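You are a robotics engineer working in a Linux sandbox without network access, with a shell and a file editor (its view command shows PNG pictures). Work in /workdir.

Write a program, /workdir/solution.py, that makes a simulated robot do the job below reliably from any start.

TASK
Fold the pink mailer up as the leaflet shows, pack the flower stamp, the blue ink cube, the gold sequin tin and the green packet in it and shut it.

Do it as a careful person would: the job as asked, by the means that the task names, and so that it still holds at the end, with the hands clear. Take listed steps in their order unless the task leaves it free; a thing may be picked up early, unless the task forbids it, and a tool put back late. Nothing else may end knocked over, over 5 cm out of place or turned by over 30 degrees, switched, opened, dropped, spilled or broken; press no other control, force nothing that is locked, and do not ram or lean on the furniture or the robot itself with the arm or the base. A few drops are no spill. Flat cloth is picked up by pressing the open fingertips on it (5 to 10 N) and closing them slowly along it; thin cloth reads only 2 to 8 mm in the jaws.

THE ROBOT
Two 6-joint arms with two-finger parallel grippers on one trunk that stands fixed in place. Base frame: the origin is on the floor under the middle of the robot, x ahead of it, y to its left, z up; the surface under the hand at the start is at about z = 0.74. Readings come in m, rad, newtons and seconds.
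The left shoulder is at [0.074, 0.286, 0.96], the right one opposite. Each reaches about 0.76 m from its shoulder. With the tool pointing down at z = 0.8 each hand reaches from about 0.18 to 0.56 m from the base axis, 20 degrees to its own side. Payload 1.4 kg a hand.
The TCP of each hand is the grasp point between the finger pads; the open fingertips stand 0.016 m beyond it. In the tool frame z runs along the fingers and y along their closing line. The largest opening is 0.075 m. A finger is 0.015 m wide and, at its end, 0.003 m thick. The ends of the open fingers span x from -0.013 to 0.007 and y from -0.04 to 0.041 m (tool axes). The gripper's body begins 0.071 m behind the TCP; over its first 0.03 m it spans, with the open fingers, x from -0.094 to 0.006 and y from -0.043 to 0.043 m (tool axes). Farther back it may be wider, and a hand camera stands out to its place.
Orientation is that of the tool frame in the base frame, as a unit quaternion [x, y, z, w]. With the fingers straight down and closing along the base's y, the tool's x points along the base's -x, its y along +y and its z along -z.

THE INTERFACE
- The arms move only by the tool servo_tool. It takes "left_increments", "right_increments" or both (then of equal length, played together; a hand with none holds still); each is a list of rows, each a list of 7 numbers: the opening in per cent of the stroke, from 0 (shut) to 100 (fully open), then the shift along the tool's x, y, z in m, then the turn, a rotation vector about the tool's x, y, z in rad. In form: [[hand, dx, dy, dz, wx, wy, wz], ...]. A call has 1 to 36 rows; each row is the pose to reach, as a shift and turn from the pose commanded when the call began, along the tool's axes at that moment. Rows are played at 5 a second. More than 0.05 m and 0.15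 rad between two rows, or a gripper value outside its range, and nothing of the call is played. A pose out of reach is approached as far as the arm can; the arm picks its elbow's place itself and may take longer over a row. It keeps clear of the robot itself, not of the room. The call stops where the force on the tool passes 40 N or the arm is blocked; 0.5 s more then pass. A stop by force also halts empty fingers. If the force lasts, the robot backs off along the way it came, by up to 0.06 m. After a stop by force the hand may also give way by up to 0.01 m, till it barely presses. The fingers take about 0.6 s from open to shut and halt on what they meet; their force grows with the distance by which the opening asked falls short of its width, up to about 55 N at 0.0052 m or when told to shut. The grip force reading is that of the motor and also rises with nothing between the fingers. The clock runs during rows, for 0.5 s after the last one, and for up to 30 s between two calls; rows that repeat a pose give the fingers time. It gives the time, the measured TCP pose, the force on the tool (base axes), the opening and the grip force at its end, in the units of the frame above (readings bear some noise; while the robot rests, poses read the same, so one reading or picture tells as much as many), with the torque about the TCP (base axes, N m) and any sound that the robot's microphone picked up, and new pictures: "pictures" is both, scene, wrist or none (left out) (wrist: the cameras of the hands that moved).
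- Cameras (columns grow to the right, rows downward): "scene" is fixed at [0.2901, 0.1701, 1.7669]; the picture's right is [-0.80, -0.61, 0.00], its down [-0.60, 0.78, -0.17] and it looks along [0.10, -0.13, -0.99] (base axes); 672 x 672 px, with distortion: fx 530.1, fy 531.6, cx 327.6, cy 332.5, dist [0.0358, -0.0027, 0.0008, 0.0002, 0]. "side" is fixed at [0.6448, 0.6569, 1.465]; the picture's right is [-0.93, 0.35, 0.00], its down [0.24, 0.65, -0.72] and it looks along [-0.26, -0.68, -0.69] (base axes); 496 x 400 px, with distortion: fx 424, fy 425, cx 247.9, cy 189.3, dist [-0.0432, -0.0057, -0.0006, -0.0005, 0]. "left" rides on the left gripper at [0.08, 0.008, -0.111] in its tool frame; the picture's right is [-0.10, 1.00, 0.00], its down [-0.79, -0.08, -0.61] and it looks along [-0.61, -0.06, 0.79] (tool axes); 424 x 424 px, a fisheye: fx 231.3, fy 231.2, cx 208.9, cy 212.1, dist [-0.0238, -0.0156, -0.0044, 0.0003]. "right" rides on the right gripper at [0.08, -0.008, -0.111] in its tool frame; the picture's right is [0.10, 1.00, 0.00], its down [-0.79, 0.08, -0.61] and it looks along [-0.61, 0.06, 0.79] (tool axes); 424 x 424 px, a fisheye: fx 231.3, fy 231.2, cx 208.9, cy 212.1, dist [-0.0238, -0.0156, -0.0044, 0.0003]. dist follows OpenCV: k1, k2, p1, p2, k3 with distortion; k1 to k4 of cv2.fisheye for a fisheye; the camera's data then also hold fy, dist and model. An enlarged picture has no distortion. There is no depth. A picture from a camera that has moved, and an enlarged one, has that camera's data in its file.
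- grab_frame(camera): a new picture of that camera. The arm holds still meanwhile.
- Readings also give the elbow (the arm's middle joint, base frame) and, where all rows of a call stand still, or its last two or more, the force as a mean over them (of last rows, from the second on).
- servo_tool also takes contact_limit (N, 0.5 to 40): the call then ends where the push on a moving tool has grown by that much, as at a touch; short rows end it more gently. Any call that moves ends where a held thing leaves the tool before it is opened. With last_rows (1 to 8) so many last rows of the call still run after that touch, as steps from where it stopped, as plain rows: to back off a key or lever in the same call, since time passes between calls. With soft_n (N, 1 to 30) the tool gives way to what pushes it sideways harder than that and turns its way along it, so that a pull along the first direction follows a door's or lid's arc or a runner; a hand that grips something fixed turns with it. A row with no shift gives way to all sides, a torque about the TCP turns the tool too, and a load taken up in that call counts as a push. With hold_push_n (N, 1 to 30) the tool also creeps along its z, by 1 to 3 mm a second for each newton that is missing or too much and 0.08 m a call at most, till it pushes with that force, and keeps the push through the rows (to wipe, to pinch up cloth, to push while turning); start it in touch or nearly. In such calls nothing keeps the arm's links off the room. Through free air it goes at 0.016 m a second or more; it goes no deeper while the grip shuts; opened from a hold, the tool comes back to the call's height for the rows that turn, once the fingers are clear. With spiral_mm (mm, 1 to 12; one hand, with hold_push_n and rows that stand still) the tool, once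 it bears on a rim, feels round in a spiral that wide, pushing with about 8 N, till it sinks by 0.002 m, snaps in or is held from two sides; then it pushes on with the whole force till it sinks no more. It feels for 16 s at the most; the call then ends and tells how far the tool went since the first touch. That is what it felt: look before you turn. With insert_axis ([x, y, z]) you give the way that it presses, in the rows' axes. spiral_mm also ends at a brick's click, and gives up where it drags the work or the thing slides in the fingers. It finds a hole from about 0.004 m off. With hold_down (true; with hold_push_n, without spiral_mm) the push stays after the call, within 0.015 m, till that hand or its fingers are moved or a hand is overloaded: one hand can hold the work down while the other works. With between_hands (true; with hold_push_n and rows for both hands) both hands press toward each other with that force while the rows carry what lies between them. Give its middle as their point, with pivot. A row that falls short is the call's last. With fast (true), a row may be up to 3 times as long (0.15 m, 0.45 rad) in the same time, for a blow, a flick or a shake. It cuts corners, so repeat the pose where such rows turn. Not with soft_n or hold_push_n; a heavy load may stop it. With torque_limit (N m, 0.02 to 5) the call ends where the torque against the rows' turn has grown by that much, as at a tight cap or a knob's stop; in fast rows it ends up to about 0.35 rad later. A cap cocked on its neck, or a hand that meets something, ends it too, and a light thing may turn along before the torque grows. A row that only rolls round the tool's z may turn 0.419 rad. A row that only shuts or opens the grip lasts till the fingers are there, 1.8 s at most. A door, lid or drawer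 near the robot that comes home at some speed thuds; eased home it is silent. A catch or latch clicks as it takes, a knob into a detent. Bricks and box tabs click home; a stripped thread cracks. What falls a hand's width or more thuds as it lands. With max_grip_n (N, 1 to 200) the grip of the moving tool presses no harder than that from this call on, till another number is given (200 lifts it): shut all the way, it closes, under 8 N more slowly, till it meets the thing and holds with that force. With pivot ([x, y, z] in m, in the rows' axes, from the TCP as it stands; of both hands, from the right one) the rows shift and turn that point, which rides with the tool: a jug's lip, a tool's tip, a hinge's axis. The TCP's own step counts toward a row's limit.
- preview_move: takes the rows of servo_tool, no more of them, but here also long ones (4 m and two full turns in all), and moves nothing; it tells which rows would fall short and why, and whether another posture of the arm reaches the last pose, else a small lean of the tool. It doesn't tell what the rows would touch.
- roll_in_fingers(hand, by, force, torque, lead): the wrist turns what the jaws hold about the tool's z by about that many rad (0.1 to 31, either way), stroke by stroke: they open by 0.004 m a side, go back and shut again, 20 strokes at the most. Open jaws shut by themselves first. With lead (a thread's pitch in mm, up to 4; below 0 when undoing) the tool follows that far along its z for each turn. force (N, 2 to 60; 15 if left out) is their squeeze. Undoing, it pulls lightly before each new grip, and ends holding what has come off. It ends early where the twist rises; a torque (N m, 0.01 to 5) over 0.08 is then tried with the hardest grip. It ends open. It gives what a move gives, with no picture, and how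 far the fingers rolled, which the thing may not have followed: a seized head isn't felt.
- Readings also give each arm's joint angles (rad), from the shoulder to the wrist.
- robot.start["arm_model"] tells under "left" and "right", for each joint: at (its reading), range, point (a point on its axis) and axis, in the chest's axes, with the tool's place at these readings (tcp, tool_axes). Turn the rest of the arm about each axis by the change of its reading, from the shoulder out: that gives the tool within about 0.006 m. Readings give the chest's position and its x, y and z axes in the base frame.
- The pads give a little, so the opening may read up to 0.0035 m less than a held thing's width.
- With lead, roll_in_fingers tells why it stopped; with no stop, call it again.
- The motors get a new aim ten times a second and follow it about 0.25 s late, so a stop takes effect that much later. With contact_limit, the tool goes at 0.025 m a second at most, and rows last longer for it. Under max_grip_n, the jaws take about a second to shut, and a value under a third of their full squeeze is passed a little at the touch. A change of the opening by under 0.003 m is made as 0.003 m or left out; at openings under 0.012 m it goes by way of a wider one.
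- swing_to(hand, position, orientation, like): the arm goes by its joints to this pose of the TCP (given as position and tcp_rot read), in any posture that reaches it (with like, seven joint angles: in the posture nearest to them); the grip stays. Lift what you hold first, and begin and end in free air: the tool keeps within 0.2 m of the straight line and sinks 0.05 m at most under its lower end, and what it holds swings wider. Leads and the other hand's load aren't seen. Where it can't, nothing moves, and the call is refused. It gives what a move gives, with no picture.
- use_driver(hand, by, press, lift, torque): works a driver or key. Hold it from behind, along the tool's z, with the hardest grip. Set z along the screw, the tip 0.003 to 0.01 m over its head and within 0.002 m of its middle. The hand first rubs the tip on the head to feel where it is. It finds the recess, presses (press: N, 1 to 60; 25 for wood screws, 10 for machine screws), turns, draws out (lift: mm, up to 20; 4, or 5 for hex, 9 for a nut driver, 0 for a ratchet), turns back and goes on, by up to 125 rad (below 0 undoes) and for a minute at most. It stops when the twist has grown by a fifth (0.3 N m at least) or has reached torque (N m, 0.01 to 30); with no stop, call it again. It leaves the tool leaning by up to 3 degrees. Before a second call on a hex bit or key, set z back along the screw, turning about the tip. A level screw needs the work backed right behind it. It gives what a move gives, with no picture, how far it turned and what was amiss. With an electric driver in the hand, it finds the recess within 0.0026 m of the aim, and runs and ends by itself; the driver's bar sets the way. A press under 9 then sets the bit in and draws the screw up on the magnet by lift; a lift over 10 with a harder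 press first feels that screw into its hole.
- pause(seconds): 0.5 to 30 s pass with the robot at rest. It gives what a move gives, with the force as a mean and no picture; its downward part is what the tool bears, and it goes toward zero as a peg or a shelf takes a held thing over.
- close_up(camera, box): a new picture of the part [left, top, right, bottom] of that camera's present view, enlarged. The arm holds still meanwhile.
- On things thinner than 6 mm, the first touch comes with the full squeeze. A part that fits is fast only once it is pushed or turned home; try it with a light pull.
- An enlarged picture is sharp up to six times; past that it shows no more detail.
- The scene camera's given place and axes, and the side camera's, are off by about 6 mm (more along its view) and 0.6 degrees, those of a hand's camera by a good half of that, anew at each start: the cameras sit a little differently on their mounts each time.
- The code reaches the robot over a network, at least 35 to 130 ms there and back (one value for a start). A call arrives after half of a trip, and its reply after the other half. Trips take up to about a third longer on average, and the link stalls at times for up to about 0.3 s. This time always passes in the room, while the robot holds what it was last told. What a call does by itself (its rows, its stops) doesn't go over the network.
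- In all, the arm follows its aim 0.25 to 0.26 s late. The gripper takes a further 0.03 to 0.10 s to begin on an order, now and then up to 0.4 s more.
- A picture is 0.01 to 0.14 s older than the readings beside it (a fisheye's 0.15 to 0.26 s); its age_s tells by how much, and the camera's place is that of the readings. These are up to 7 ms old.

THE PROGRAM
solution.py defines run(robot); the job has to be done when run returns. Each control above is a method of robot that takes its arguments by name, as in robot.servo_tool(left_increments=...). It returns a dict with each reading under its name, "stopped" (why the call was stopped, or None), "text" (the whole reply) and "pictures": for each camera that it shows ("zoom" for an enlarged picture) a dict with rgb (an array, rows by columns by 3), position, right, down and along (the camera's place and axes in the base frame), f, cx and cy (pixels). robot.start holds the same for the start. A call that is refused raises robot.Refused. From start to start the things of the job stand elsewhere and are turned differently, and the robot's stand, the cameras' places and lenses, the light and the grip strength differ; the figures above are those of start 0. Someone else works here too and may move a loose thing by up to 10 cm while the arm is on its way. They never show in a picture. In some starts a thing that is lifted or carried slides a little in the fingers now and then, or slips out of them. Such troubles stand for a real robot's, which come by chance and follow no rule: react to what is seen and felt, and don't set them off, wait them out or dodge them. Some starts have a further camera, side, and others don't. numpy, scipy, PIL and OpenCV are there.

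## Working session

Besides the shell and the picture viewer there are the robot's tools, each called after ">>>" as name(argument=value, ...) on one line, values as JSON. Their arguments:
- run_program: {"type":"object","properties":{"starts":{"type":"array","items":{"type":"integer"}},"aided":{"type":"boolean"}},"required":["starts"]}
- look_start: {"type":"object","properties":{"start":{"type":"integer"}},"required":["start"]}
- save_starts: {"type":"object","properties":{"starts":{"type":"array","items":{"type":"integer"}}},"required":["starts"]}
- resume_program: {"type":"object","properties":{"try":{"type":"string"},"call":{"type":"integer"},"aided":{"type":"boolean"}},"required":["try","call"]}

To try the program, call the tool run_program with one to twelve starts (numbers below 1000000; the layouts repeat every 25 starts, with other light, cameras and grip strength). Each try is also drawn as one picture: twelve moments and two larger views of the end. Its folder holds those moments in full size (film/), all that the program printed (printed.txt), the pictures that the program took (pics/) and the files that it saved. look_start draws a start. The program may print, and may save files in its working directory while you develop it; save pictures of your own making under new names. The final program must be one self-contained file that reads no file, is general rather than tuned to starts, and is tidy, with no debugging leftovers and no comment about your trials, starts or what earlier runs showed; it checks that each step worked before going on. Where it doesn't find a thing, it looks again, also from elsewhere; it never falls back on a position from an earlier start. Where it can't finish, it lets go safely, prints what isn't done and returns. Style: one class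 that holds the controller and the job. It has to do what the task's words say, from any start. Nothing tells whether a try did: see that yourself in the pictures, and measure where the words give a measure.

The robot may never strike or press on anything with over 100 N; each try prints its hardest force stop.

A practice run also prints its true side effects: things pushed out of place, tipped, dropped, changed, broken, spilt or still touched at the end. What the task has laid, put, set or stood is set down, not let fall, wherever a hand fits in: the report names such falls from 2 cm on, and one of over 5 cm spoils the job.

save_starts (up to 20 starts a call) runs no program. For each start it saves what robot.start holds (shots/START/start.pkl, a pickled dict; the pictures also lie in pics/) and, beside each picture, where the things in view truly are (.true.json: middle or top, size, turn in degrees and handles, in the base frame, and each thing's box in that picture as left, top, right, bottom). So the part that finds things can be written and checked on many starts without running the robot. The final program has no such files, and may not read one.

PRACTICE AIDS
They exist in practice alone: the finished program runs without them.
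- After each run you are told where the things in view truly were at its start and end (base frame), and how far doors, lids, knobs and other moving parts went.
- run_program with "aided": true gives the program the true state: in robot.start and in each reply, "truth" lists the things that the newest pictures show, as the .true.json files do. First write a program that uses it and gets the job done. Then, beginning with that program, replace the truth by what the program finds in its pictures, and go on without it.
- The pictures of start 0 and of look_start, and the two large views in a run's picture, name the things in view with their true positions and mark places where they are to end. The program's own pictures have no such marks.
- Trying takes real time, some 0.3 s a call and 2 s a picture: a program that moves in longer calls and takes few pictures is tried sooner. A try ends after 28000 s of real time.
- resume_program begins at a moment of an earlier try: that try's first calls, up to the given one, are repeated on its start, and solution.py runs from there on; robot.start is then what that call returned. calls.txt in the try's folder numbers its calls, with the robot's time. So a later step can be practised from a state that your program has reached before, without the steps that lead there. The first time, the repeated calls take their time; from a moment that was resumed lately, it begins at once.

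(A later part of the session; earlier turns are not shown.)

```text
truly, at the end (base frame, m): pink mailer middle [0.414, 0.041, 0.741], turned -77.0 degrees; flower stamp middle [0.438, 0.081, 0.751], turned 13.0 degrees; pink mailer inside top [0.418, 0.042, 0.743], turned -77.0 degrees; blue ink cube middle [0.462, 0.018, 0.751], turned 13.0 degrees; gold sequin tin middle [0.39, 0.069, 0.751], turned 9.0 degrees; green packet middle [0.397, 0.003, 0.751], turned 13.0 degrees; pink mailer right wall top middle [0.436, -0.052, 0.805], turned to 90.1 degrees (shut 90.0, open 0.0); pink mailer right front ear middle [0.403, -0.06, 0.772], turned to 89.5 degrees (shut 90.0, open 0.0); pink mailer right outer wall middle [0.437, -0.055, 0.773], turned to 89.6 degrees (shut 90.0, open 0.0); pink mailer right lid wing middle [0.435, -0.043, 0.779], turned to 91.2 degrees (shut 90.0, open 0.0); pink mailer right inner wall middle [0.435, -0.048, 0.773], turned to 89.2 degrees (shut 90.0, open 0.0); pink mailer left wall top middle [0.392, 0.133, 0.805], turned to 80.1 degrees (shut 90.0, open 0.0); pink mailer right back ear middle [0.469, -0.044, 0.771], turned to 89.5 degrees (shut 90.0, open 0.0); pink mailer left outer wall middle [0.391, 0.137, 0.773], turned to 89.6 degrees (shut 90.0, open 0.0); pink mailer left back ear middle [0.425, 0.141, 0.771], turned to 89.6 degrees (shut 90.0, open 0.0); pink mailer left inner wall middle [0.393, 0.13, 0.775], turned to 99.1 degrees (shut 90.0, open 0.0)
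truly, parts that move: pink mailer right outer wall turns from 90 (shut) to 0 (open) degrees: 0 at the start, -15.5 to 90.4 on the way, 89.6 at the end; pink mailer right wall top turns from 90 (shut) to 0 (open) degrees: 0 at the start, -0.2 to 98.2 on the way, 90.1 at the end; pink mailer right inner wall turns from 90 (shut) to 0 (open) degrees: 0 at the start, 0 to 110.8 on the way, 89.2 at the end; pink mailer right front ear turns from 90 (shut) to 0 (open) degrees: -0 at the start, -64.4 to 155.3 on the way, 89.5 at the end; pink mailer right back ear turns from 90 (shut) to 0 (open) degrees: 0 at the start, -71.7 to 146 on the way, 89.5 at the end; pink mailer front wall turns from 90 (shut) to 0 (open) degrees: 0 at the start, 0 to 156.7 on the way, 89.7 at the end; pink mailer back wall turns from 90 (shut) to 0 (open) degrees: -0 at the start, -0.1 to 92.2 on the way, 89.3 at the end; pink mailer right lid wing turns from 90 (shut) to 0 (open) degrees: 0 at the start, -3 to 156.4 on the way, 91.2 at the end
== 0 finding the blank @0 t=0.0 real=0
   {'fold': [405.0, 190.0, 7.0], 'flat': [325.0, 120.0, 4.0], 'pack': [405.0, 60.0, 8.0]} [331.2 193.7  -9.3] [323. 194.  -9.   0.]
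== 1 fetching far goods @22 t=19.8 real=35
== 2 laying the blank out @23 t=19.8 real=47
== 3 the back wall @34 t=36.2 real=71
== 4 the front wall @95 t=140.3 real=258
== 5 the left ears @115 t=175.9 real=301
== 6 the right ears @136 t=225.8 real=386
== 7 the right wall @157 t=276.4 real=473
== 8 the left wall @203 t=346.3 real=590
== 9 bringing the box near @240 t=405.6 real=693
== 10 packing the flower stamp @251 t=425.2 real=716
== 11 packing the blue ink cube @280 t=470.5 real=765
== 12 packing the gold sequin tin @304 t=504.8 real=800
== 13 packing the green packet @328 t=539.5 real=837
== 14 the right wing @352 t=573.7 real=881
Trouble with the right wing: the right wing is not in.
== 15 the left wing @397 t=654.6 real=1005
== 16 shutting the lid @411 t=683.1 real=1053

start 7: the program ran to its end; ended at 644 s after 408 calls; force stops 0; side effects: none; picture: runs/101_start7/film.png
truly, at the start (base frame, m): pink mailer middle [0.342, 0.081, 0.741], turned -82.0 degrees; flower stamp middle [0.481, -0.457, 0.757], turned 6.0 degrees; pink mailer inside top [0.345, 0.082, 0.743], turned -82.0 degrees; blue ink cube middle [0.48, -0.384, 0.757], turned -8.0 degrees; gold sequin tin middle [0.48, -0.31, 0.757], turned 0.0 degrees; green packet middle [0.479, -0.237, 0.757], turned 4.0 degrees; pink mailer front wall middle [0.25, 0.068, 0.741], turned to 0.0 degrees (shut 90.0, open 0.0); pink mailer right front ear middle [0.269, -0.053, 0.741], turned to -0.0 degrees (shut 90.0, open 0.0); pink mailer right outer wall middle [0.36, -0.047, 0.741], turned to 0.0 degrees (shut 90.0, open 0.0); pink mailer right wall top middle [0.365, -0.082, 0.741], turned to 0.0 degrees (shut 90.0, open 0.0); pink mailer left front ear middle [0.233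, 0.189, 0.741], turned to -0.0 degrees (shut 90.0, open 0.0); pink mailer back wall middle [0.434, 0.095, 0.741], turned to -0.0 degrees (shut 90.0, open 0.0); pink mailer left outer wall middle [0.323, 0.21, 0.741], turned to 0.0 degrees (shut 90.0, open 0.0); pink mailer right inner wall middle [0.37, -0.116, 0.741], turned to 0.0 degrees (shut 90.0, open 0.0); pink mailer right back ear middle [0.45, -0.027, 0.741], turned to 0.0 degrees (shut 90.0, open 0.0); pink mailer left wall top middle [0.318, 0.244, 0.741], turned to 0.0 degrees (shut 90.0, open 0.0)
truly, at the end (base frame, m): pink mailer middle [0.4, 0.061, 0.741], turned -82.0 degrees; flower stamp middle [0.427, 0.097, 0.751], turned 8.0 degrees; pink mailer inside top [0.404, 0.061, 0.743], turned -82.0 degrees; blue ink cube middle [0.446, 0.031, 0.751], turned 7.0 degrees; gold sequin tin middle [0.371, 0.088, 0.751], turned 8.0 degrees; green packet middle [0.467, -0.267, 0.767], turned 3.0 degrees; pink mailer left lid wing middle [0.469, 0.181, 0.861], turned to 0.2 degrees (shut 90.0, open 0.0); pink mailer left wall top middle [0.387, 0.155, 0.804], turned to 92.8 degrees (shut 90.0, open 0.0); pink mailer right wall top middle [0.413, -0.034, 0.805], turned to 90.1 degrees (shut 90.0, open 0.0); pink mailer right lid wing middle [0.499, -0.037, 0.861], turned to 0.1 degrees (shut 90.0, open 0.0); pink mailer left outer wall middle [0.387, 0.158, 0.773], turned to 89.6 degrees (shut 90.0, open 0.0); pink mailer right outer wall middle [0.413, -0.037, 0.773], turned to 89.6 degrees (shut 90.0, open 0.0); pink mailer right front ear middle [0.379, -0.038, 0.771], turned to 89.5 degrees (shut 90.0, open 0.0); pink mailer left inner wall middle [0.388, 0.151, 0.773], turned to 86.6 degrees (shut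 90.0, open 0.0); pink mailer left back ear middle [0.421, 0.16, 0.772], turned to 89.5 degrees (shut 90.0, open 0.0); pink mailer right inner wall middle [0.412, -0.03, 0.773], turned to 89.2 degrees (shut 90.0, open 0.0)
truly, parts that move: pink mailer front wall turns from 90 (shut) to 0 (open) degrees: 0 at the start, 0 to 156.9 on the way, 90.5 at the end; pink mailer right front ear turns from 90 (shut) to 0 (open) degrees: -0 at the start, -65.2 to 153 on the way, 89.5 at the end; pink mailer right outer wall turns from 90 (shut) to 0 (open) degrees: 0 at the start, -13.4 to 90.4 on the way, 89.6 at the end; pink mailer right wall top turns from 90 (shut) to 0 (open) degrees: 0 at the start, -0.2 to 97.8 on the way, 90.1 at the end; pink mailer left front ear turns from 90 (shut) to 0 (open) degrees: -0 at the start, -65.2 to 156.8 on the way, 89.5 at the end; pink mailer back wall turns from 90 (shut) to 0 (open) degrees: -0 at the start, -0.1 to 92.2 on the way, 89.3 at the end; pink mailer left outer wall turns from 90 (shut) to 0 (open) degrees: 0 at the start, 0 to 90.4 on the way, 89.6 at the end; pink mailer right inner wall turns from 90 (shut) to 0 (open) degrees: 0 at the start, 0 to 109.9 on the way, 89.2 at the end
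== 0 finding the blank @0 t=0.0 real=0
   {'fold': [410.0, 120.0, 7.0], 'flat': [335.0, 110.0, 4.0], 'pack': [405.0, 60.0, 8.0]} [344.5  83.9   8.5] [342.  81.   8.   0.]
== 1 fetching far goods @22 t=19.4 real=36
== 2 laying the blank out @23 t=19.4 real=49
== 3 the back wall @34 t=35.1 real=71
== 4 the front wall @95 t=136.6 real=239
== 5 the left ears @115 t=171.8 real=279
== 6 the right ears @136 t=220.8 real=358
== 7 the right wall @157 t=270.9 real=443
== 8 the left wall @200 t=336.2 real=548
== 9 bringing the box near @237 t=393.6 real=640
== 10 packing the flower stamp @248 t=411.4 real=659
== 11 packing the blue ink cube @272 t=447.9 real=695
== 12 packing the gold sequin tin @296 t=481.9 real=727
== 13 packing the green packet @320 t=516.0 real=759
Trouble with packing the green packet: the right hand does not hold the good.
Trouble with packing the green packet: the green packet cannot be seen.
Trouble with packing the green packet: the green packet cannot be seen.
Trouble with packing the green packet: the green packet cannot be seen.
GAVE UP

start 11: the program ran to its end; ended at 685 s after 434 calls; force stops 0; side effects: none; picture: runs/101_start11/film.png
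truly, at the start (base frame, m): pink mailer middle [0.331, 0.162, 0.741], turned -76.0 degrees; flower stamp middle [0.663, 0.039, 0.757], turned 169.0 degrees; pink mailer inside top [0.335, 0.163, 0.743], turned -76.0 degrees; blue ink cube middle [0.641, -0.031, 0.757], turned 155.0 degrees; gold sequin tin middle [0.62, -0.102, 0.757], turned 163.0 degrees; green packet middle [0.598, -0.171, 0.757], turned 167.0 degrees; pink mailer front wall middle [0.241, 0.139, 0.741], turned to 0.0 degrees (shut 90.0, open 0.0); pink mailer right outer wall middle [0.364, 0.036, 0.741], turned to 0.0 degrees (shut 90.0, open 0.0); pink mailer right front ear middle [0.273, 0.021, 0.741], turned to -0.0 degrees (shut 90.0, open 0.0); pink mailer back wall middle [0.421, 0.186, 0.741], turned to -0.0 degrees (shut 90.0, open 0.0); pink mailer right wall top middle [0.372, 0.003, 0.741], turned to 0.0 degrees (shut 90.0, open 0.0); pink mailer left front ear middle [0.212, 0.258, 0.741], turned to -0.0 degrees (shut 90.0, open 0.0); pink mailer right back ear middle [0.45, 0.067, 0.741], turned to 0.0 degrees (shut 90.0, open 0.0); pink mailer left outer wall middle [0.299, 0.288, 0.741], turned to 0.0 degrees (shut 90.0, open 0.0); pink mailer right inner wall middle [0.381, -0.031, 0.741], turned to 0.0 degrees (shut 90.0, open 0.0); pink mailer left wall top middle [0.29, 0.322, 0.741], turned to 0.0 degrees (shut 90.0, open 0.0)
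truly, at the end (base frame, m): pink mailer middle [0.474, 0.052, 0.741], turned -45.0 degrees; flower stamp middle [0.472, 0.1, 0.751], turned -135.0 degrees; pink mailer inside top [0.477, 0.054, 0.743], turned -45.0 degrees; blue ink cube middle [0.515, 0.044, 0.751], turned 134.0 degrees; gold sequin tin middle [0.425, 0.053, 0.751], turned -167.0 degrees; green packet middle [0.486, 0.018, 0.76], turned -135.0 degrees; pink mailer left lid wing middle [0.459, 0.193, 0.859], turned to 1.0 degrees (shut 90.0, open 0.0); pink mailer left wall top middle [0.406, 0.119, 0.804], turned to 92.8 degrees (shut 90.0, open 0.0); pink mailer left back ear middle [0.431, 0.143, 0.772], turned to 89.5 degrees (shut 90.0, open 0.0); pink mailer right front ear middle [0.517, -0.04, 0.772], turned to 89.5 degrees (shut 90.0, open 0.0); pink mailer left outer wall middle [0.404, 0.121, 0.773], turned to 89.6 degrees (shut 90.0, open 0.0); pink mailer left inner wall middle [0.409, 0.116, 0.773], turned to 86.6 degrees (shut 90.0, open 0.0); pink mailer right wall top middle [0.541, -0.016, 0.805], turned to 90.1 degrees (shut 90.0, open 0.0); pink mailer front wall middle [0.43, 0.008, 0.773], turned to 90.1 degrees (shut 90.0, open 0.0); pink mailer right outer wall middle [0.543, -0.018, 0.773], turned to 89.6 degrees (shut 90.0, open 0.0); pink mailer right inner wall middle [0.538, -0.013, 0.773], turned to 89.3 degrees (shut 90.0, open 0.0)
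truly, parts that move: pink mailer front wall turns from 90 (shut) to 0 (open) degrees: 0 at the start, 0 to 156 on the way, 90.1 at the end; pink mailer right outer wall turns from 90 (shut) to 0 (open) degrees: 0 at the start, -17.4 to 90.4 on the way, 89.6 at the end; pink mailer right front ear turns from 90 (shut) to 0 (open) degrees: -0 at the start, -62.3 to 157.5 on the way, 89.5 at the end; pink mailer back wall turns from 90 (shut) to 0 (open) degrees: -0 at the start, -0.1 to 92.2 on the way, 89.4 at the end; pink mailer right wall top turns from 90 (shut) to 0 (open) degrees: 0 at the start, -0.3 to 98 on the way, 90.1 at the end; pink mailer left front ear turns from 90 (shut) to 0 (open) degrees: -0 at the start, -62.3 to 159.5 on the way, 89.5 at the end; pink mailer right back ear turns from 90 (shut) to 0 (open) degrees: 0 at the start, -68.1 to 145 on the way, 89.5 at the end; pink mailer left outer wall turns from 90 (shut) to 0 (open) degrees: 0 at the start, 0 to 90.4 on the way, 89.6 at the end
== 0 finding the blank @0 t=0.0 real=0
   {'fold': [400.0, 190.0, 7.0], 'flat': [325.0, 110.0, 16.0], 'pack': [405.0, 60.0, 8.0]} [334.1 164.   14.2] [331. 162.  14.   0.]
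== 1 fetching far goods @22 t=19.3 real=33
== 2 laying the blank out @49 t=72.4 real=104
== 3 the back wall @60 t=86.8 real=124
== 4 the front wall @122 t=191.7 real=295
== 5 the left ears @142 t=227.4 real=338
== 6 the right ears @163 t=276.7 real=419
== 7 the right wall @184 t=327.0 real=497
== 8 the left wall @230 t=395.3 real=614
== 9 bringing the box near @267 t=453.3 real=693
== 10 packing the flower stamp @278 t=472.4 real=716
== 11 packing the blue ink cube @309 t=519.8 real=769
== 12 packing the gold sequin tin @333 t=555.9 real=811
== 13 packing the green packet @369 t=605.4 real=871
== 14 the right wing @393 t=643.0 real=910
Trouble with the right wing: a place is out of the right hand's reach.
Trouble with the right wing: a place is out of the right hand's reach.
Trouble with the right wing: a place is out of the right hand's reach.
Trouble with the right wing: a place is out of the right hand's reach.
GAVE UP

start 16: the program ran to its end; ended at 776 s after 484 calls; force stops 0; side effects: none; picture: runs/101_start16/film.png
truly, at the start (base frame, m): pink mailer middle [0.311, 0.08, 0.741], turned -53.0 degrees; flower stamp middle [0.539, -0.148, 0.757], turned -19.0 degrees; pink mailer inside top [0.314, 0.082, 0.743], turned -53.0 degrees; blue ink cube middle [0.57, -0.082, 0.757], turned -33.0 degrees; gold sequin tin middle [0.602, -0.015, 0.757], turned -25.0 degrees; green packet middle [0.633, 0.051, 0.757], turned -21.0 degrees; pink mailer back wall middle [0.385, 0.135, 0.741], turned to -0.0 degrees (shut 90.0, open 0.0); pink mailer left outer wall middle [0.233, 0.184, 0.741], turned to 0.0 degrees (shut 90.0, open 0.0); pink mailer left back ear middle [0.311, 0.232, 0.741], turned to 0.0 degrees (shut 90.0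, open 0.0); pink mailer right front ear middle [0.311, -0.073, 0.741], turned to -0.0 degrees (shut 90.0, open 0.0); pink mailer right inner wall middle [0.43, -0.08, 0.741], turned to 0.0 degrees (shut 90.0, open 0.0); pink mailer left wall top middle [0.212, 0.211, 0.741], turned to 0.0 degrees (shut 90.0, open 0.0); pink mailer right wall top middle [0.409, -0.052, 0.741], turned to 0.0 degrees (shut 90.0, open 0.0); pink mailer front wall middle [0.236, 0.024, 0.741], turned to 0.0 degrees (shut 90.0, open 0.0); pink mailer left front ear middle [0.164, 0.122, 0.741], turned to -0.0 degrees (shut 90.0, open 0.0); pink mailer right outer wall middle [0.389, -0.024, 0.741], turned to 0.0 degrees (shut 90.0, open 0.0)
truly, at the end (base frame, m): pink mailer middle [0.452, 0.082, 0.741], turned -56.0 degrees; flower stamp middle [0.457, 0.128, 0.751], turned 34.0 degrees; pink mailer inside top [0.455, 0.084, 0.743], turned -56.0 degrees; blue ink cube middle [0.501, 0.074, 0.751], turned -57.0 degrees; gold sequin tin middle [0.402, 0.09, 0.751], turned -71.0 degrees; green packet middle [0.455, 0.044, 0.751], turned 34.0 degrees; pink mailer left lid wing middle [0.44, 0.207, 0.865], turned to 1.3 degrees (shut 90.0, open 0.0); pink mailer left wall top middle [0.399, 0.161, 0.804], turned to 92.9 degrees (shut 90.0, open 0.0); pink mailer left back ear middle [0.427, 0.18, 0.771], turned to 89.5 degrees (shut 90.0, open 0.0); pink mailer right front ear middle [0.476, -0.016, 0.772], turned to 89.5 degrees (shut 90.0, open 0.0); pink mailer right wall top middle [0.505, 0.003, 0.805], turned to 83.8 degrees (shut 90.0, open 0.0); pink mailer left outer wall middle [0.397, 0.164, 0.773], turned to 89.6 degrees (shut 90.0, open 0.0); pink mailer left inner wall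 middle [0.401, 0.158, 0.773], turned to 86.5 degrees (shut 90.0, open 0.0); pink mailer right lid wing middle [0.532, 0.028, 0.865], turned to 83.6 degrees (shut 90.0, open 0.0); pink mailer right outer wall middle [0.506, 0.0, 0.773], turned to 89.6 degrees (shut 90.0, open 0.0); pink mailer right inner wall middle [0.502, 0.006, 0.774], turned to 95.5 degrees (shut 90.0, open 0.0)
truly, parts that move: pink mailer back wall turns from 90 (shut) to 0 (open) degrees: -0 at the start, -0.1 to 92.2 on the way, 90.4 at the end; pink mailer left outer wall turns from 90 (shut) to 0 (open) degrees: 0 at the start, 0 to 90.4 on the way, 89.6 at the end; pink mailer left back ear turns from 90 (shut) to 0 (open) degrees: 0 at the start, -71.1 to 154.2 on the way, 89.5 at the end; pink mailer right front ear turns from 90 (shut) to 0 (open) degrees: -0 at the start, -61.7 to 155 on the way, 89.5 at the end; pink mailer right inner wall turns from 90 (shut) to 0 (open) degrees: 0 at the start, 0 to 111.2 on the way, 95.5 at the end; pink mailer left wall top turns from 90 (shut) to 0 (open) degrees: 0 at the start, 0 to 99.3 on the way, 92.9 at the end; pink mailer right wall top turns from 90 (shut) to 0 (open) degrees: 0 at the start, -0.3 to 98 on the way, 83.8 at the end; pink mailer front wall turns from 90 (shut) to 0 (open) degrees: 0 at the start, 0 to 155.9 on the way, 90.2 at the end
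== 0 finding the blank @0 t=0.0 real=0
   {'fold': [410.0, 180.0, 10.0], 'flat': [325.0, 180.0, 20.0], 'pack': [405.0, 60.0, 8.0]} [300.8  77.1  36.4] [311.  80.  37.   0.]
== 1 fetching far goods @22 t=19.5 real=33
== 2 laying the blank out @47 t=66.4 real=111
== 3 the back wall @58 t=82.2 real=135
== 4 the front wall @121 t=189.5 real=317
== 5 the left ears @142 t=226.5 real=363
== 6 the right ears @163 t=275.8 real=452
== 7 the right wall @184 t=326.6 real=540
== 8 the left wall @229 t=394.5 real=662
== 9 bringing the box near @267 t=453.7 real=758
== 10 packing the flower stamp @278 t=472.9 real=778
== 11 packing the blue ink cube @303 t=510.7 real=820
== 12 packing the gold sequin tin @337 t=559.8 real=879
Trouble with packing the gold sequin tin: the gold sequin tin cannot be seen.
== 13 packing the green packet @392 t=637.4 real=972
== 14 the right wing @423 t=685.6 real=1032
== 15 the left wing @443 t=732.6 real=1111
Trouble with the left wing: a place is out of the right hand's reach.
Trouble with the left wing: a place is out of the right hand's reach.
Trouble with the left wing: a place is out of the right hand's reach.
Trouble with the left wing: a place is out of the right hand's reach.
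GAVE UP

start 4: the program ran to its end; ended at 702 s after 430 calls; force stops 0; side effects: none; picture: runs/101_start4/film.png
truly, at the start (base frame, m): pink mailer middle [0.417, 0.217, 0.741], turned -103.0 degrees; flower stamp middle [0.313, -0.145, 0.757], turned -92.0 degrees; pink mailer inside top [0.421, 0.216, 0.743], turned -103.0 degrees; blue ink cube middle [0.385, -0.155, 0.757], turned -106.0 degrees; gold sequin tin middle [0.458, -0.165, 0.757], turned -98.0 degrees; green packet middle [0.531, -0.175, 0.757], turned -94.0 degrees; pink mailer right front ear middle [0.301, 0.118, 0.741], turned to -0.0 degrees (shut 90.0, open 0.0); pink mailer right outer wall middle [0.389, 0.09, 0.741], turned to 0.0 degrees (shut 90.0, open 0.0); pink mailer front wall middle [0.327, 0.237, 0.741], turned to 0.0 degrees (shut 90.0, open 0.0); pink mailer right wall top middle [0.382, 0.056, 0.741], turned to 0.0 degrees (shut 90.0, open 0.0); pink mailer right inner wall middle [0.374, 0.023, 0.741], turned to 0.0 degrees (shut 90.0, open 0.0); pink mailer right back ear middle [0.48, 0.078, 0.741], turned to 0.0 degrees (shut 90.0, open 0.0); pink mailer back wall middle [0.508, 0.197, 0.741], turned to -0.0 degrees (shut 90.0, open 0.0); swap goods board middle [0.422, -0.16, 0.744], turned -98.0 degrees; pink mailer left front ear middle [0.354, 0.357, 0.741], turned to -0.0 degrees (shut 90.0, open 0.0); pink mailer left outer wall middle [0.446, 0.344, 0.741], turned to 0.0 degrees (shut 90.0, open 0.0)
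truly, at the end (base frame, m): pink mailer middle [0.424, 0.066, 0.741], turned -83.0 degrees; pink mailer inside top [0.428, 0.067, 0.743], turned -83.0 degrees; blue ink cube middle [0.469, 0.038, 0.751], turned -83.0 degrees; gold sequin tin middle [0.392, 0.097, 0.751], turned -110.0 degrees; green packet middle [0.395, 0.029, 0.751], turned -82.0 degrees; pink mailer right wall top middle [0.436, -0.028, 0.804], turned to 90.7 degrees (shut 90.0, open 0.0); swap goods board middle [0.422, -0.16, 0.744], turned -98.0 degrees; pink mailer left wall top middle [0.412, 0.161, 0.804], turned to 92.6 degrees (shut 90.0, open 0.0); pink mailer right outer wall middle [0.436, -0.031, 0.773], turned to 89.6 degrees (shut 90.0, open 0.0); pink mailer right front ear middle [0.402, -0.032, 0.772], turned to 89.5 degrees (shut 90.0, open 0.0); pink mailer left outer wall middle [0.412, 0.164, 0.773], turned to 89.6 degrees (shut 90.0, open 0.0); pink mailer right lid wing middle [0.436, -0.02, 0.779], turned to 89.1 degrees (shut 90.0, open 0.0); pink mailer right inner wall middle [0.435, -0.024, 0.773], turned to 88.6 degrees (shut 90.0, open 0.0); pink mailer left lid wing middle [0.414, 0.153, 0.779], turned to 89.5 degrees (shut 90.0, open 0.0); pink mailer left inner wall middle [0.412, 0.157, 0.773], turned to 86.7 degrees (shut 90.0, open 0.0); pink mailer left front ear middle [0.378, 0.156, 0.772], turned to 89.5 degrees (shut 90.0, open 0.0)
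truly, parts that move: pink mailer right front ear turns from 90 (shut) to 0 (open) degrees: -0 at the start, -59.3 to 154.5 on the way, 89.5 at the end; pink mailer right outer wall turns from 90 (shut) to 0 (open) degrees: 0 at the start, -16 to 90.4 on the way, 89.6 at the end; pink mailer front wall turns from 90 (shut) to 0 (open) degrees: 0 at the start, 0 to 155.1 on the way, 89.5 at the end; pink mailer right wall top turns from 90 (shut) to 0 (open) degrees: 0 at the start, -0.3 to 98.3 on the way, 90.7 at the end; pink mailer right inner wall turns from 90 (shut) to 0 (open) degrees: 0 at the start, 0 to 109.6 on the way, 88.6 at the end; pink mailer right back ear turns from 90 (shut) to 0 (open) degrees: 0 at the start, -75.6 to 146.5 on the way, 89.6 at the end; pink mailer back wall turns from 90 (shut) to 0 (open) degrees: -0 at the start, -0.1 to 92.2 on the way, 89.3 at the end; pink mailer left front ear turns from 90 (shut) to 0 (open) degrees: -0 at the start, -59.3 to 160.7 on the way, 89.5 at the end
== 0 finding the blank @0 t=0.0 real=0
   {'fold': [410.0, 190.0, 7.0], 'flat': [365.0, 190.0, 4.0], 'pack': [405.0, 60.0, 8.0]} [408.8 216.8 -12.6] [417. 217. -13.   0.]
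== 1 fetching far goods @22 t=19.1 real=38
== 2 laying the blank out @28 t=34.6 real=67
== 3 the back wall @39 t=48.3 real=87
== 4 the front wall @101 t=149.1 real=263
== 5 the left ears @121 t=184.3 real=304
== 6 the right ears @143 t=235.7 real=394
== 7 the right wall @164 t=285.0 real=472
== 8 the left wall @209 t=350.9 real=579
== 9 bringing the box near @247 t=408.0 real=670
== 10 packing the flower stamp @258 t=426.9 real=690
== 11 packing the blue ink cube @282 t=461.7 real=724
== 12 packing the gold sequin tin @306 t=494.6 real=756
== 13 packing the green packet @330 t=526.8 real=788
== 14 the right wing @354 t=559.5 real=828
== 15 the left wing @375 t=601.8 real=897
== 16 shutting the lid @389 t=629.4 real=940

start 9: the program ran to its end; ended at 737 s after 458 calls; force stops 0; side effects: none; picture: runs/101_start9/film.png
truly, at the start (base frame, m): pink mailer middle [0.374, 0.173, 0.741], turned -92.0 degrees; flower stamp middle [0.409, -0.306, 0.757], turned -50.0 degrees; pink mailer inside top [0.378, 0.173, 0.743], turned -92.0 degrees; blue ink cube middle [0.469, -0.265, 0.757], turned -64.0 degrees; gold sequin tin middle [0.531, -0.223, 0.757], turned -56.0 degrees; green packet middle [0.591, -0.183, 0.757], turned -52.0 degrees; pink mailer right front ear middle [0.279, 0.054, 0.741], turned to -0.0 degrees (shut 90.0, open 0.0); pink mailer front wall middle [0.282, 0.176, 0.741], turned to 0.0 degrees (shut 90.0, open 0.0); pink mailer right outer wall middle [0.37, 0.043, 0.741], turned to 0.0 degrees (shut 90.0, open 0.0); pink mailer right wall top middle [0.369, 0.008, 0.741], turned to 0.0 degrees (shut 90.0, open 0.0); pink mailer right inner wall middle [0.368, -0.026, 0.741], turned to 0.0 degrees (shut 90.0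, open 0.0); pink mailer right back ear middle [0.462, 0.048, 0.741], turned to 0.0 degrees (shut 90.0, open 0.0); pink mailer left front ear middle [0.286, 0.298, 0.741], turned to -0.0 degrees (shut 90.0, open 0.0); pink mailer back wall middle [0.468, 0.17, 0.741], turned to -0.0 degrees (shut 90.0, open 0.0); pink mailer left outer wall middle [0.378, 0.303, 0.741], turned to 0.0 degrees (shut 90.0, open 0.0); swap goods board middle [0.5, -0.244, 0.744], turned -56.0 degrees
truly, at the end (base frame, m): pink mailer middle [0.433, 0.056, 0.741], turned -85.0 degrees; flower stamp middle [0.467, 0.095, 0.751], turned -85.0 degrees; pink mailer inside top [0.437, 0.057, 0.743], turned -85.0 degrees; blue ink cube middle [0.475, 0.028, 0.751], turned -85.0 degrees; gold sequin tin middle [0.403, 0.09, 0.751], turned -61.0 degrees; green packet middle [0.4, 0.021, 0.751], turned -85.0 degrees; pink mailer left wall top middle [0.424, 0.151, 0.804], turned to 92.2 degrees (shut 90.0, open 0.0); pink mailer right wall top middle [0.441, -0.039, 0.805], turned to 87.6 degrees (shut 90.0, open 0.0); pink mailer left outer wall middle [0.424, 0.154, 0.773], turned to 89.6 degrees (shut 90.0, open 0.0); pink mailer left front ear middle [0.39, 0.148, 0.772], turned to 89.5 degrees (shut 90.0, open 0.0); pink mailer left inner wall middle [0.425, 0.147, 0.773], turned to 87.1 degrees (shut 90.0, open 0.0); pink mailer left lid wing middle [0.426, 0.142, 0.779], turned to 91.7 degrees (shut 90.0, open 0.0); pink mailer left back ear middle [0.458, 0.154, 0.771], turned to 89.6 degrees (shut 90.0, open 0.0); pink mailer right outer wall middle [0.441, -0.042, 0.773], turned to 89.6 degrees (shut 90.0, open 0.0); pink mailer right front ear middle [0.407, -0.042, 0.772], turned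 to 89.5 degrees (shut 90.0, open 0.0); pink mailer right lid wing middle [0.441, -0.03, 0.779], turned to 91.7 degrees (shut 90.0, open 0.0)
truly, parts that move: pink mailer right front ear turns from 90 (shut) to 0 (open) degrees: -0 at the start, -62.9 to 155 on the way, 89.5 at the end; pink mailer front wall turns from 90 (shut) to 0 (open) degrees: 0 at the start, 0 to 156.2 on the way, 89.4 at the end; pink mailer right outer wall turns from 90 (shut) to 0 (open) degrees: 0 at the start, -14.7 to 90.4 on the way, 89.6 at the end; pink mailer right wall top turns from 90 (shut) to 0 (open) degrees: 0 at the start, -0.2 to 99 on the way, 87.6 at the end; pink mailer right inner wall turns from 90 (shut) to 0 (open) degrees: 0 at the start, 0 to 109.5 on the way, 91.7 at the end; pink mailer right back ear turns from 90 (shut) to 0 (open) degrees: 0 at the start, -71.3 to 145.6 on the way, 89.5 at the end; pink mailer left front ear turns from 90 (shut) to 0 (open) degrees: -0 at the start, -62.9 to 159.6 on the way, 89.5 at the end; pink mailer back wall turns from 90 (shut) to 0 (open) degrees: -0 at the start, -0.1 to 92.2 on the way, 89.2 at the end
== 0 finding the blank @0 t=0.0 real=0
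   {'fold': [410.0, 120.0, 7.0], 'flat': [365.0, 120.0, 8.0], 'pack': [405.0, 60.0, 8.0]} [362.9 173.5  -1.3] [374. 173.  -2.   0.]
== 1 fetching far goods @22 t=19.1 real=37
== 2 laying the blank out @23 t=19.1 real=47
== 3 the back wall @34 t=34.7 real=71
== 4 the front wall @97 t=135.9 real=259
== 5 the left ears @117 t=170.9 real=300
== 6 the right ears @138 t=219.3 real=380
== 7 the right wall @159 t=268.6 real=465
== 8 the left wall @203 t=334.4 real=580
== 9 bringing the box near @240 t=391.4 real=680
== 10 packing the flower stamp @251 t=408.9 real=700
== 11 packing the blue ink cube @275 t=442.3 real=734
Trouble with packing the blue ink cube: the right hand does not hold the good.
== 12 packing the gold sequin tin @328 t=518.0 real=817
== 13 packing the green packet @357 t=561.0 real=868
== 14 the right wing @381 t=593.1 real=905
== 15 the left wing @402 t=635.1 real=976
== 16 shutting the lid @416 t=662.4 real=1019

start 10: the program ran to its end; ended at 721 s after 438 calls; force stops 0; side effects: none; picture: runs/101_start10/film.png
truly, at the start (base frame, m): pink mailer middle [0.414, 0.229, 0.741], turned -67.0 degrees; flower stamp middle [0.561, -0.329, 0.757], turned 5.0 degrees; pink mailer inside top [0.418, 0.23, 0.743], turned -67.0 degrees; blue ink cube middle [0.563, -0.256, 0.757], turned -9.0 degrees; gold sequin tin middle [0.564, -0.182, 0.757], turned -1.0 degrees; green packet middle [0.566, -0.109, 0.757], turned 3.0 degrees; pink mailer right front ear middle [0.377, 0.081, 0.741], turned to -0.0 degrees (shut 90.0, open 0.0); pink mailer front wall middle [0.329, 0.193, 0.741], turned to 0.0 degrees (shut 90.0, open 0.0); pink mailer right outer wall middle [0.465, 0.109, 0.741], turned to 0.0 degrees (shut 90.0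, open 0.0); pink mailer right wall top middle [0.478, 0.077, 0.741], turned to 0.0 degrees (shut 90.0, open 0.0); pink mailer right inner wall middle [0.492, 0.045, 0.741], turned to 0.0 degrees (shut 90.0, open 0.0); pink mailer left front ear middle [0.282, 0.306, 0.741], turned to -0.0 degrees (shut 90.0, open 0.0); swap goods board middle [0.563, -0.219, 0.744], turned -1.0 degrees; pink mailer right back ear middle [0.546, 0.152, 0.741], turned to 0.0 degrees (shut 90.0, open 0.0); pink mailer back wall middle [0.5, 0.265, 0.741], turned to -0.0 degrees (shut 90.0, open 0.0); pink mailer left outer wall middle [0.364, 0.349, 0.741], turned to 0.0 degrees (shut 90.0, open 0.0)
truly, at the end (base frame, m): pink mailer middle [0.412, 0.07, 0.741], turned -82.0 degrees; flower stamp middle [0.441, 0.109, 0.751], turned 8.0 degrees; pink mailer inside top [0.416, 0.07, 0.743], turned -82.0 degrees; blue ink cube middle [0.456, 0.042, 0.751], turned 6.0 degrees; gold sequin tin middle [0.381, 0.101, 0.751], turned -49.0 degrees; green packet middle [0.393, 0.033, 0.751], turned 8.0 degrees; pink mailer right wall top middle [0.425, -0.025, 0.804], turned to 90.8 degrees (shut 90.0, open 0.0); pink mailer left wall top middle [0.399, 0.164, 0.805], turned to 80.9 degrees (shut 90.0, open 0.0); pink mailer right outer wall middle [0.426, -0.028, 0.773], turned to 89.6 degrees (shut 90.0, open 0.0); pink mailer left outer wall middle [0.398, 0.167, 0.773], turned to 89.6 degrees (shut 90.0, open 0.0); pink mailer right front ear middle [0.392, -0.029, 0.772], turned to 89.5 degrees (shut 90.0, open 0.0); pink mailer right lid wing middle [0.425, -0.017, 0.779], turned to 89.2 degrees (shut 90.0, open 0.0); pink mailer right inner wall middle [0.425, -0.021, 0.773], turned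 to 88.5 degrees (shut 90.0, open 0.0); pink mailer left inner wall middle [0.399, 0.16, 0.775], turned to 98.3 degrees (shut 90.0, open 0.0); pink mailer left lid wing middle [0.401, 0.156, 0.779], turned to 89.2 degrees (shut 90.0, open 0.0); pink mailer left back ear middle [0.432, 0.169, 0.771], turned to 89.6 degrees (shut 90.0, open 0.0)
truly, parts that move: pink mailer right front ear turns from 90 (shut) to 0 (open) degrees: -0 at the start, -63.9 to 155.9 on the way, 89.5 at the end; pink mailer front wall turns from 90 (shut) to 0 (open) degrees: 0 at the start, 0 to 156.6 on the way, 89.6 at the end; pink mailer right outer wall turns from 90 (shut) to 0 (open) degrees: 0 at the start, -10.9 to 90.4 on the way, 89.6 at the end; pink mailer right wall top turns from 90 (shut) to 0 (open) degrees: 0 at the start, -0.4 to 99.1 on the way, 90.8 at the end; pink mailer right inner wall turns from 90 (shut) to 0 (open) degrees: 0 at the start, 0 to 109.9 on the way, 88.5 at the end; pink mailer left front ear turns from 90 (shut) to 0 (open) degrees: -0 at the start, -63.9 to 156.8 on the way, 89.6 at the end; pink mailer right back ear turns from 90 (shut) to 0 (open) degrees: 0 at the start, -70.5 to 147.1 on the way, 89.6 at the end; pink mailer back wall turns from 90 (shut) to 0 (open) degrees: -0 at the start, -0.1 to 92.2 on the way, 89.2 at the end
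== 0 finding the blank @0 t=0.0 real=0
   {'fold': [410.0, 120.0, 7.0], 'flat': [365.0, 120.0, 8.0], 'pack': [405.0, 60.0, 8.0]} [418.6 227.6  22.7] [414. 229.  23.   0.]
== 1 fetching far goods @22 t=19.4 real=39
== 2 laying the blank out @23 t=19.4 real=51
== 3 the back wall @45 t=47.5 real=94
== 4 the front wall @108 t=152.0 real=263
== 5 the left ears @128 t=187.9 real=304
== 6 the right ears @149 t=237.1 real=385
== 7 the right wall @170 t=287.5 real=465
== 8 the left wall @214 t=354.9 real=573
== 9 bringing the box near @252 t=414.4 real=663
== 10 packing the flower stamp @263 t=432.0 real=682
== 11 packing the blue ink cube @292 t=477.6 real=728
== 12 packing the gold sequin tin @316 t=511.9 real=763
== 13 packing the green packet @340 t=545.4 real=798
== 14 the right wing @364 t=579.8 real=835
== 15 the left wing @384 t=621.4 real=897
== 16 shutting the lid @398 t=649.2 real=942

start 12: the program ran to its end; ended at 729 s after 442 calls; force stops 0; side effects: none; picture: runs/101_start12/film.png
truly, at the start (base frame, m): pink mailer middle [0.445, 0.045, 0.741], turned -89.0 degrees; flower stamp middle [0.395, -0.292, 0.757], turned -95.0 degrees; pink mailer inside top [0.449, 0.045, 0.743], turned -89.0 degrees; blue ink cube middle [0.467, -0.305, 0.757], turned -109.0 degrees; gold sequin tin middle [0.54, -0.319, 0.757], turned -101.0 degrees; green packet middle [0.611, -0.332, 0.757], turned -97.0 degrees; pink mailer front wall middle [0.353, 0.043, 0.741], turned to 0.0 degrees (shut 90.0, open 0.0); pink mailer right front ear middle [0.357, -0.08, 0.741], turned to -0.0 degrees (shut 90.0, open 0.0); pink mailer left front ear middle [0.351, 0.165, 0.741], turned to -0.0 degrees (shut 90.0, open 0.0); pink mailer right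 outer wall middle [0.449, -0.085, 0.741], turned to 0.0 degrees (shut 90.0, open 0.0); pink mailer left outer wall middle [0.442, 0.175, 0.741], turned to 0.0 degrees (shut 90.0, open 0.0); swap goods board middle [0.503, -0.312, 0.744], turned -101.0 degrees; pink mailer right inner wall middle [0.45, -0.154, 0.741], turned to 0.0 degrees (shut 90.0, open 0.0); pink mailer right wall top middle [0.449, -0.12, 0.741], turned to 0.0 degrees (shut 90.0, open 0.0); pink mailer left wall top middle [0.441, 0.21, 0.741], turned to 0.0 degrees (shut 90.0, open 0.0); pink mailer left inner wall middle [0.441, 0.244, 0.741], turned to 0.0 degrees (shut 90.0, open 0.0)
truly, at the end (base frame, m): pink mailer middle [0.42, 0.055, 0.741], turned -82.0 degrees; pink mailer inside top [0.424, 0.056, 0.743], turned -82.0 degrees; blue ink cube middle [0.465, 0.028, 0.751], turned -84.0 degrees; gold sequin tin middle [0.388, 0.084, 0.751], turned -85.0 degrees; green packet middle [0.39, 0.016, 0.751], turned -83.0 degrees; pink mailer right wall top middle [0.433, -0.039, 0.804], turned to 91.1 degrees (shut 90.0, open 0.0); pink mailer left wall top middle [0.407, 0.15, 0.804], turned to 92.1 degrees (shut 90.0, open 0.0); pink mailer right outer wall middle [0.434, -0.042, 0.773], turned to 89.6 degrees (shut 90.0, open 0.0); pink mailer right front ear middle [0.399, -0.044, 0.772], turned to 89.5 degrees (shut 90.0, open 0.0); pink mailer right lid wing middle [0.433, -0.03, 0.779], turned to 91.5 degrees (shut 90.0, open 0.0); pink mailer right inner wall middle [0.433, -0.035, 0.773], turned to 88.2 degrees (shut 90.0, open 0.0); pink mailer left outer wall middle [0.407, 0.153, 0.773], turned to 89.6 degrees (shut 90.0, open 0.0); pink mailer right back ear middle [0.466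, -0.034, 0.771], turned to 89.5 degrees (shut 90.0, open 0.0); pink mailer left inner wall middle [0.408, 0.146, 0.773], turned to 87.2 degrees (shut 90.0, open 0.0); pink mailer left lid wing middle [0.409, 0.141, 0.779], turned to 91.2 degrees (shut 90.0, open 0.0); pink mailer left front ear middle [0.373, 0.145, 0.772], turned to 89.5 degrees (shut 90.0, open 0.0)
truly, parts that move: pink mailer front wall turns from 90 (shut) to 0 (open) degrees: 0 at the start, 0 to 156.2 on the way, 89.4 at the end; pink mailer right front ear turns from 90 (shut) to 0 (open) degrees: -0 at the start, -62.9 to 155.4 on the way, 89.5 at the end; pink mailer left front ear turns from 90 (shut) to 0 (open) degrees: -0 at the start, -62.9 to 156.5 on the way, 89.5 at the end; pink mailer right outer wall turns from 90 (shut) to 0 (open) degrees: 0 at the start, -12.3 to 90.4 on the way, 89.6 at the end; pink mailer left outer wall turns from 90 (shut) to 0 (open) degrees: 0 at the start, -0.1 to 90.4 on the way, 89.6 at the end; pink mailer right inner wall turns from 90 (shut) to 0 (open) degrees: 0 at the start, 0 to 110.3 on the way, 88.2 at the end; pink mailer right wall top turns from 90 (shut) to 0 (open) degrees: 0 at the start, -0.3 to 98.1 on the way, 91.1 at the end; pink mailer left wall top turns from 90 (shut) to 0 (open) degrees: 0 at the start, 0 to 98.3 on the way, 92.1 at the end
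== 0 finding the blank @0 t=0.0 real=0
   {'fold': [410.0, 120.0, 7.0], 'flat': [365.0, 120.0, 8.0], 'pack': [405.0, 60.0, 8.0]} [441.   46.2   1.3] [445.  45.   1.   0.]
== 1 fetching far goods @22 t=19.6 real=34
== 2 laying the blank out @28 t=32.9 real=59
== 3 the back wall @39 t=46.6 real=82
== 4 the front wall @102 t=149.7 real=251
== 5 the left ears @122 t=184.9 real=291
== 6 the right ears @143 t=233.6 real=379
== 7 the right wall @164 t=283.4 real=456
== 8 the left wall @208 t=348.9 real=569
== 9 bringing the box near @246 t=406.4 real=654
== 10 packing the flower stamp @257 t=423.9 real=672
== 11 packing the blue ink cube @286 t=466.6 real=719
== 12 packing the gold sequin tin @315 t=508.8 real=769
== 13 packing the green packet @344 t=552.2 real=814
== 14 the right wing @368 t=586.4 real=851
== 15 the left wing @387 t=627.7 real=919
== 16 shutting the lid @401 t=655.4 real=963

start 13: the program ran to its end; ended at 759 s after 465 calls; force stops 0; side effects: none; picture: runs/101_start13/film.png
truly, at the start (base frame, m): pink mailer middle [0.276, 0.149, 0.741], turned -53.0 degrees; flower stamp middle [0.475, -0.234, 0.757], turned 94.0 degrees; pink mailer inside top [0.279, 0.151, 0.743], turned -53.0 degrees; blue ink cube middle [0.402, -0.231, 0.757], turned 80.0 degrees; gold sequin tin middle [0.328, -0.229, 0.757], turned 88.0 degrees; green packet middle [0.255, -0.226, 0.757], turned 92.0 degrees; pink mailer right outer wall middle [0.354, 0.045, 0.741], turned to 0.0 degrees (shut 90.0, open 0.0); pink mailer right back ear middle [0.423, 0.106, 0.741], turned to 0.0 degrees (shut 90.0, open 0.0); pink mailer right wall top middle [0.375, 0.017, 0.741], turned to 0.0 degrees (shut 90.0, open 0.0); pink mailer back wall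 middle [0.351, 0.205, 0.741], turned to -0.0 degrees (shut 90.0, open 0.0); pink mailer right front ear middle [0.276, -0.004, 0.741], turned to -0.0 degrees (shut 90.0, open 0.0); pink mailer front wall middle [0.202, 0.093, 0.741], turned to 0.0 degrees (shut 90.0, open 0.0); pink mailer right inner wall middle [0.395, -0.011, 0.741], turned to 0.0 degrees (shut 90.0, open 0.0); pink mailer right lid wing middle [0.491, 0.171, 0.741], turned to 0.0 degrees (shut 90.0, open 0.0); pink mailer lid middle [0.424, 0.259, 0.741], turned to -0.0 degrees (shut 90.0, open 0.0); pink mailer left outer wall middle [0.198, 0.253, 0.741], turned to 0.0 degrees (shut 90.0, open 0.0)
truly, at the end (base frame, m): pink mailer middle [0.425, 0.066, 0.741], turned -86.0 degrees; flower stamp middle [0.463, 0.102, 0.751], turned 93.0 degrees; pink mailer inside top [0.429, 0.066, 0.743], turned -86.0 degrees; gold sequin tin middle [0.397, 0.098, 0.751], turned 81.0 degrees; green packet middle [0.399, 0.029, 0.751], turned 95.0 degrees; pink mailer left wall top middle [0.418, 0.161, 0.804], turned to 92.1 degrees (shut 90.0, open 0.0); pink mailer left outer wall middle [0.418, 0.164, 0.773], turned to 89.6 degrees (shut 90.0, open 0.0); pink mailer right wall top middle [0.432, -0.029, 0.805], turned to 90.2 degrees (shut 90.0, open 0.0); pink mailer left lid wing middle [0.419, 0.153, 0.779], turned to 90.4 degrees (shut 90.0, open 0.0); pink mailer left inner wall middle [0.418, 0.157, 0.773], turned to 87.2 degrees (shut 90.0, open 0.0); pink mailer left back ear middle [0.452, 0.163, 0.771], turned to 89.6 degrees (shut 90.0, open 0.0); pink mailer right outer wall middle [0.432, -0.032, 0.773], turned to 89.6 degrees (shut 90.0, open 0.0); pink mailer right front ear middle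 [0.398, -0.031, 0.772], turned to 89.5 degrees (shut 90.0, open 0.0); pink mailer right lid wing middle [0.432, -0.021, 0.779], turned to 89.4 degrees (shut 90.0, open 0.0); pink mailer right inner wall middle [0.432, -0.025, 0.773], turned to 89.1 degrees (shut 90.0, open 0.0); pink mailer right back ear middle [0.466, -0.026, 0.771], turned to 89.5 degrees (shut 90.0, open 0.0)
truly, parts that move: pink mailer right outer wall turns from 90 (shut) to 0 (open) degrees: 0 at the start, -12.7 to 90.4 on the way, 89.6 at the end; pink mailer right back ear turns from 90 (shut) to 0 (open) degrees: 0 at the start, -69.9 to 147 on the way, 89.5 at the end; pink mailer right wall top turns from 90 (shut) to 0 (open) degrees: 0 at the start, -0.3 to 98.1 on the way, 90.2 at the end; pink mailer back wall turns from 90 (shut) to 0 (open) degrees: -0 at the start, -0.1 to 92.2 on the way, 89.2 at the end; pink mailer right front ear turns from 90 (shut) to 0 (open) degrees: -0 at the start, -67.3 to 154.7 on the way, 89.5 at the end; pink mailer front wall turns from 90 (shut) to 0 (open) degrees: 0 at the start, 0 to 157.6 on the way, 89.6 at the end; pink mailer right inner wall turns from 90 (shut) to 0 (open) degrees: 0 at the start, 0 to 110.4 on the way, 89.1 at the end; pink mailer right lid wing turns from 90 (shut) to 0 (open) degrees: 0 at the start, -3 to 153.8 on the way, 89.4 at the end
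== 0 finding the blank @0 t=0.0 real=0
   {'fold': [405.0, 120.0, 7.0], 'flat': [345.0, 130.0, 16.0], 'pack': [405.0, 60.0, 8.0]} [275.7 150.4  37. ] [276. 149.  37.   0.]
== 1 fetching far goods @22 t=19.3 real=32
== 2 laying the blank out @28 t=33.1 real=56
== 3 the back wall @39 t=47.8 real=80
== 4 the front wall @100 t=151.7 real=248
== 5 the left ears @121 t=188.2 real=291
== 6 the right ears @142 t=236.9 real=378
== 7 the right wall @163 t=287.4 real=455
== 8 the left wall @207 t=354.2 real=566
== 9 bringing the box near @245 t=412.6 real=652
== 10 packing the flower stamp @256 t=430.4 real=671
== 11 packing the blue ink cube @285 t=473.4 real=714
Trouble with packing the blue ink cube: the right hand does not hold the good.
== 12 packing the gold sequin tin @341 t=548.9 real=795
== 13 packing the green packet @365 t=582.6 real=827
== 14 the right wing @389 t=616.4 real=864
== 15 the left wing @409 t=658.7 real=935
== 16 shutting the lid @423 t=686.3 real=977

start 14: the program ran to its end; ended at 720 s after 435 calls; force stops 0; side effects: none; picture: runs/101_start14/film.png
truly, at the start (base frame, m): pink mailer middle [0.345, 0.228, 0.741], turned -73.0 degrees; flower stamp middle [0.564, -0.272, 0.757], turned 82.0 degrees; pink mailer inside top [0.349, 0.229, 0.743], turned -73.0 degrees; blue ink cube middle [0.493, -0.255, 0.757], turned 68.0 degrees; gold sequin tin middle [0.421, -0.237, 0.757], turned 76.0 degrees; green packet middle [0.35, -0.22, 0.757], turned 80.0 degrees; pink mailer right front ear middle [0.294, 0.084, 0.741], turned to -0.0 degrees (shut 90.0, open 0.0); pink mailer front wall middle [0.257, 0.201, 0.741], turned to 0.0 degrees (shut 90.0, open 0.0); pink mailer right outer wall middle [0.383, 0.104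, 0.741], turned to 0.0 degrees (shut 90.0, open 0.0); pink mailer right wall top middle [0.394, 0.07, 0.741], turned to 0.0 degrees (shut 90.0, open 0.0); pink mailer right inner wall middle [0.404, 0.038, 0.741], turned to 0.0 degrees (shut 90.0, open 0.0); swap goods board middle [0.457, -0.246, 0.744], turned 76.0 degrees; pink mailer right back ear middle [0.469, 0.138, 0.741], turned to 0.0 degrees (shut 90.0, open 0.0); pink mailer left front ear middle [0.222, 0.318, 0.741], turned to -0.0 degrees (shut 90.0, open 0.0); pink mailer back wall middle [0.435, 0.255, 0.741], turned to -0.0 degrees (shut 90.0, open 0.0); pink mailer left outer wall middle [0.307, 0.352, 0.741], turned to 0.0 degrees (shut 90.0, open 0.0)
truly, at the end (base frame, m): pink mailer middle [0.411, 0.072, 0.741], turned -84.0 degrees; pink mailer inside top [0.415, 0.073, 0.743], turned -84.0 degrees; gold sequin tin middle [0.382, 0.102, 0.751], turned 88.0 degrees; green packet middle [0.386, 0.034, 0.751], turned 96.0 degrees; pink mailer right wall top middle [0.421, -0.022, 0.804], turned to 90.5 degrees (shut 90.0, open 0.0); pink mailer left wall top middle [0.4, 0.167, 0.804], turned to 92.1 degrees (shut 90.0, open 0.0); pink mailer right outer wall middle [0.422, -0.025, 0.773], turned to 89.6 degrees (shut 90.0, open 0.0); pink mailer right front ear middle [0.387, -0.026, 0.772], turned to 89.5 degrees (shut 90.0, open 0.0); pink mailer left outer wall middle [0.4, 0.17, 0.773], turned to 89.6 degrees (shut 90.0, open 0.0); pink mailer right lid wing middle [0.421, -0.014, 0.779], turned to 89.2 degrees (shut 90.0, open 0.0); pink mailer right inner wall middle [0.421, -0.018, 0.773], turned to 88.8 degrees (shut 90.0, open 0.0); pink mailer left lid wing middle [0.402, 0.159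, 0.779], turned to 90.6 degrees (shut 90.0, open 0.0); pink mailer left inner wall middle [0.4, 0.163, 0.773], turned to 87.2 degrees (shut 90.0, open 0.0); pink mailer left front ear middle [0.366, 0.163, 0.772], turned to 89.5 degrees (shut 90.0, open 0.0); pink mailer right back ear middle [0.455, -0.018, 0.771], turned to 89.5 degrees (shut 90.0, open 0.0); pink mailer left back ear middle [0.433, 0.171, 0.771], turned to 89.6 degrees (shut 90.0, open 0.0)
truly, parts that move: pink mailer right front ear turns from 90 (shut) to 0 (open) degrees: -0 at the start, -61 to 155.1 on the way, 89.5 at the end; pink mailer front wall turns from 90 (shut) to 0 (open) degrees: 0 at the start, 0 to 155.6 on the way, 89.7 at the end; pink mailer right outer wall turns from 90 (shut) to 0 (open) degrees: 0 at the start, -14.3 to 90.4 on the way, 89.6 at the end; pink mailer right wall top turns from 90 (shut) to 0 (open) degrees: 0 at the start, -0.4 to 98.2 on the way, 90.5 at the end; pink mailer right inner wall turns from 90 (shut) to 0 (open) degrees: 0 at the start, 0 to 110.2 on the way, 88.8 at the end; pink mailer right back ear turns from 90 (shut) to 0 (open) degrees: 0 at the start, -72.9 to 146.3 on the way, 89.5 at the end; pink mailer left front ear turns from 90 (shut) to 0 (open) degrees: -0 at the start, -61 to 155 on the way, 89.5 at the end; pink mailer back wall turns from 90 (shut) to 0 (open) degrees: -0 at the start, -0.1 to 92.2 on the way, 91.2 at the end
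== 0 finding the blank @0 t=0.0 real=0
   {'fold': [410.0, 120.0, 7.0], 'flat': [365.0, 120.0, 8.0], 'pack': [405.0, 60.0, 8.0]} [345.9 227.6  17.1] [345. 228.  17.   0.]
== 1 fetching far goods @22 t=19.5 real=35
== 2 laying the blank out @23 t=19.5 real=46
== 3 the back wall @34 t=37.2 real=75
== 4 the front wall @98 t=141.7 real=255
== 5 the left ears @119 t=178.2 real=296
== 6 the right ears @140 t=227.3 real=381
== 7 the right wall @161 t=277.8 real=464
== 8 the left wall @205 t=345.5 real=577
== 9 bringing the box near @243 t=404.3 real=677
== 10 packing the flower stamp @254 t=422.0 real=697
== 11 packing the blue ink cube @278 t=458.3 real=735
== 12 packing the gold sequin tin @307 t=501.0 real=780
== 13 packing the green packet @336 t=543.5 real=826
== 14 the right wing @361 t=578.1 real=866
== 15 the left wing @381 t=619.8 real=934
== 16 shutting the lid @395 t=647.9 real=981
```

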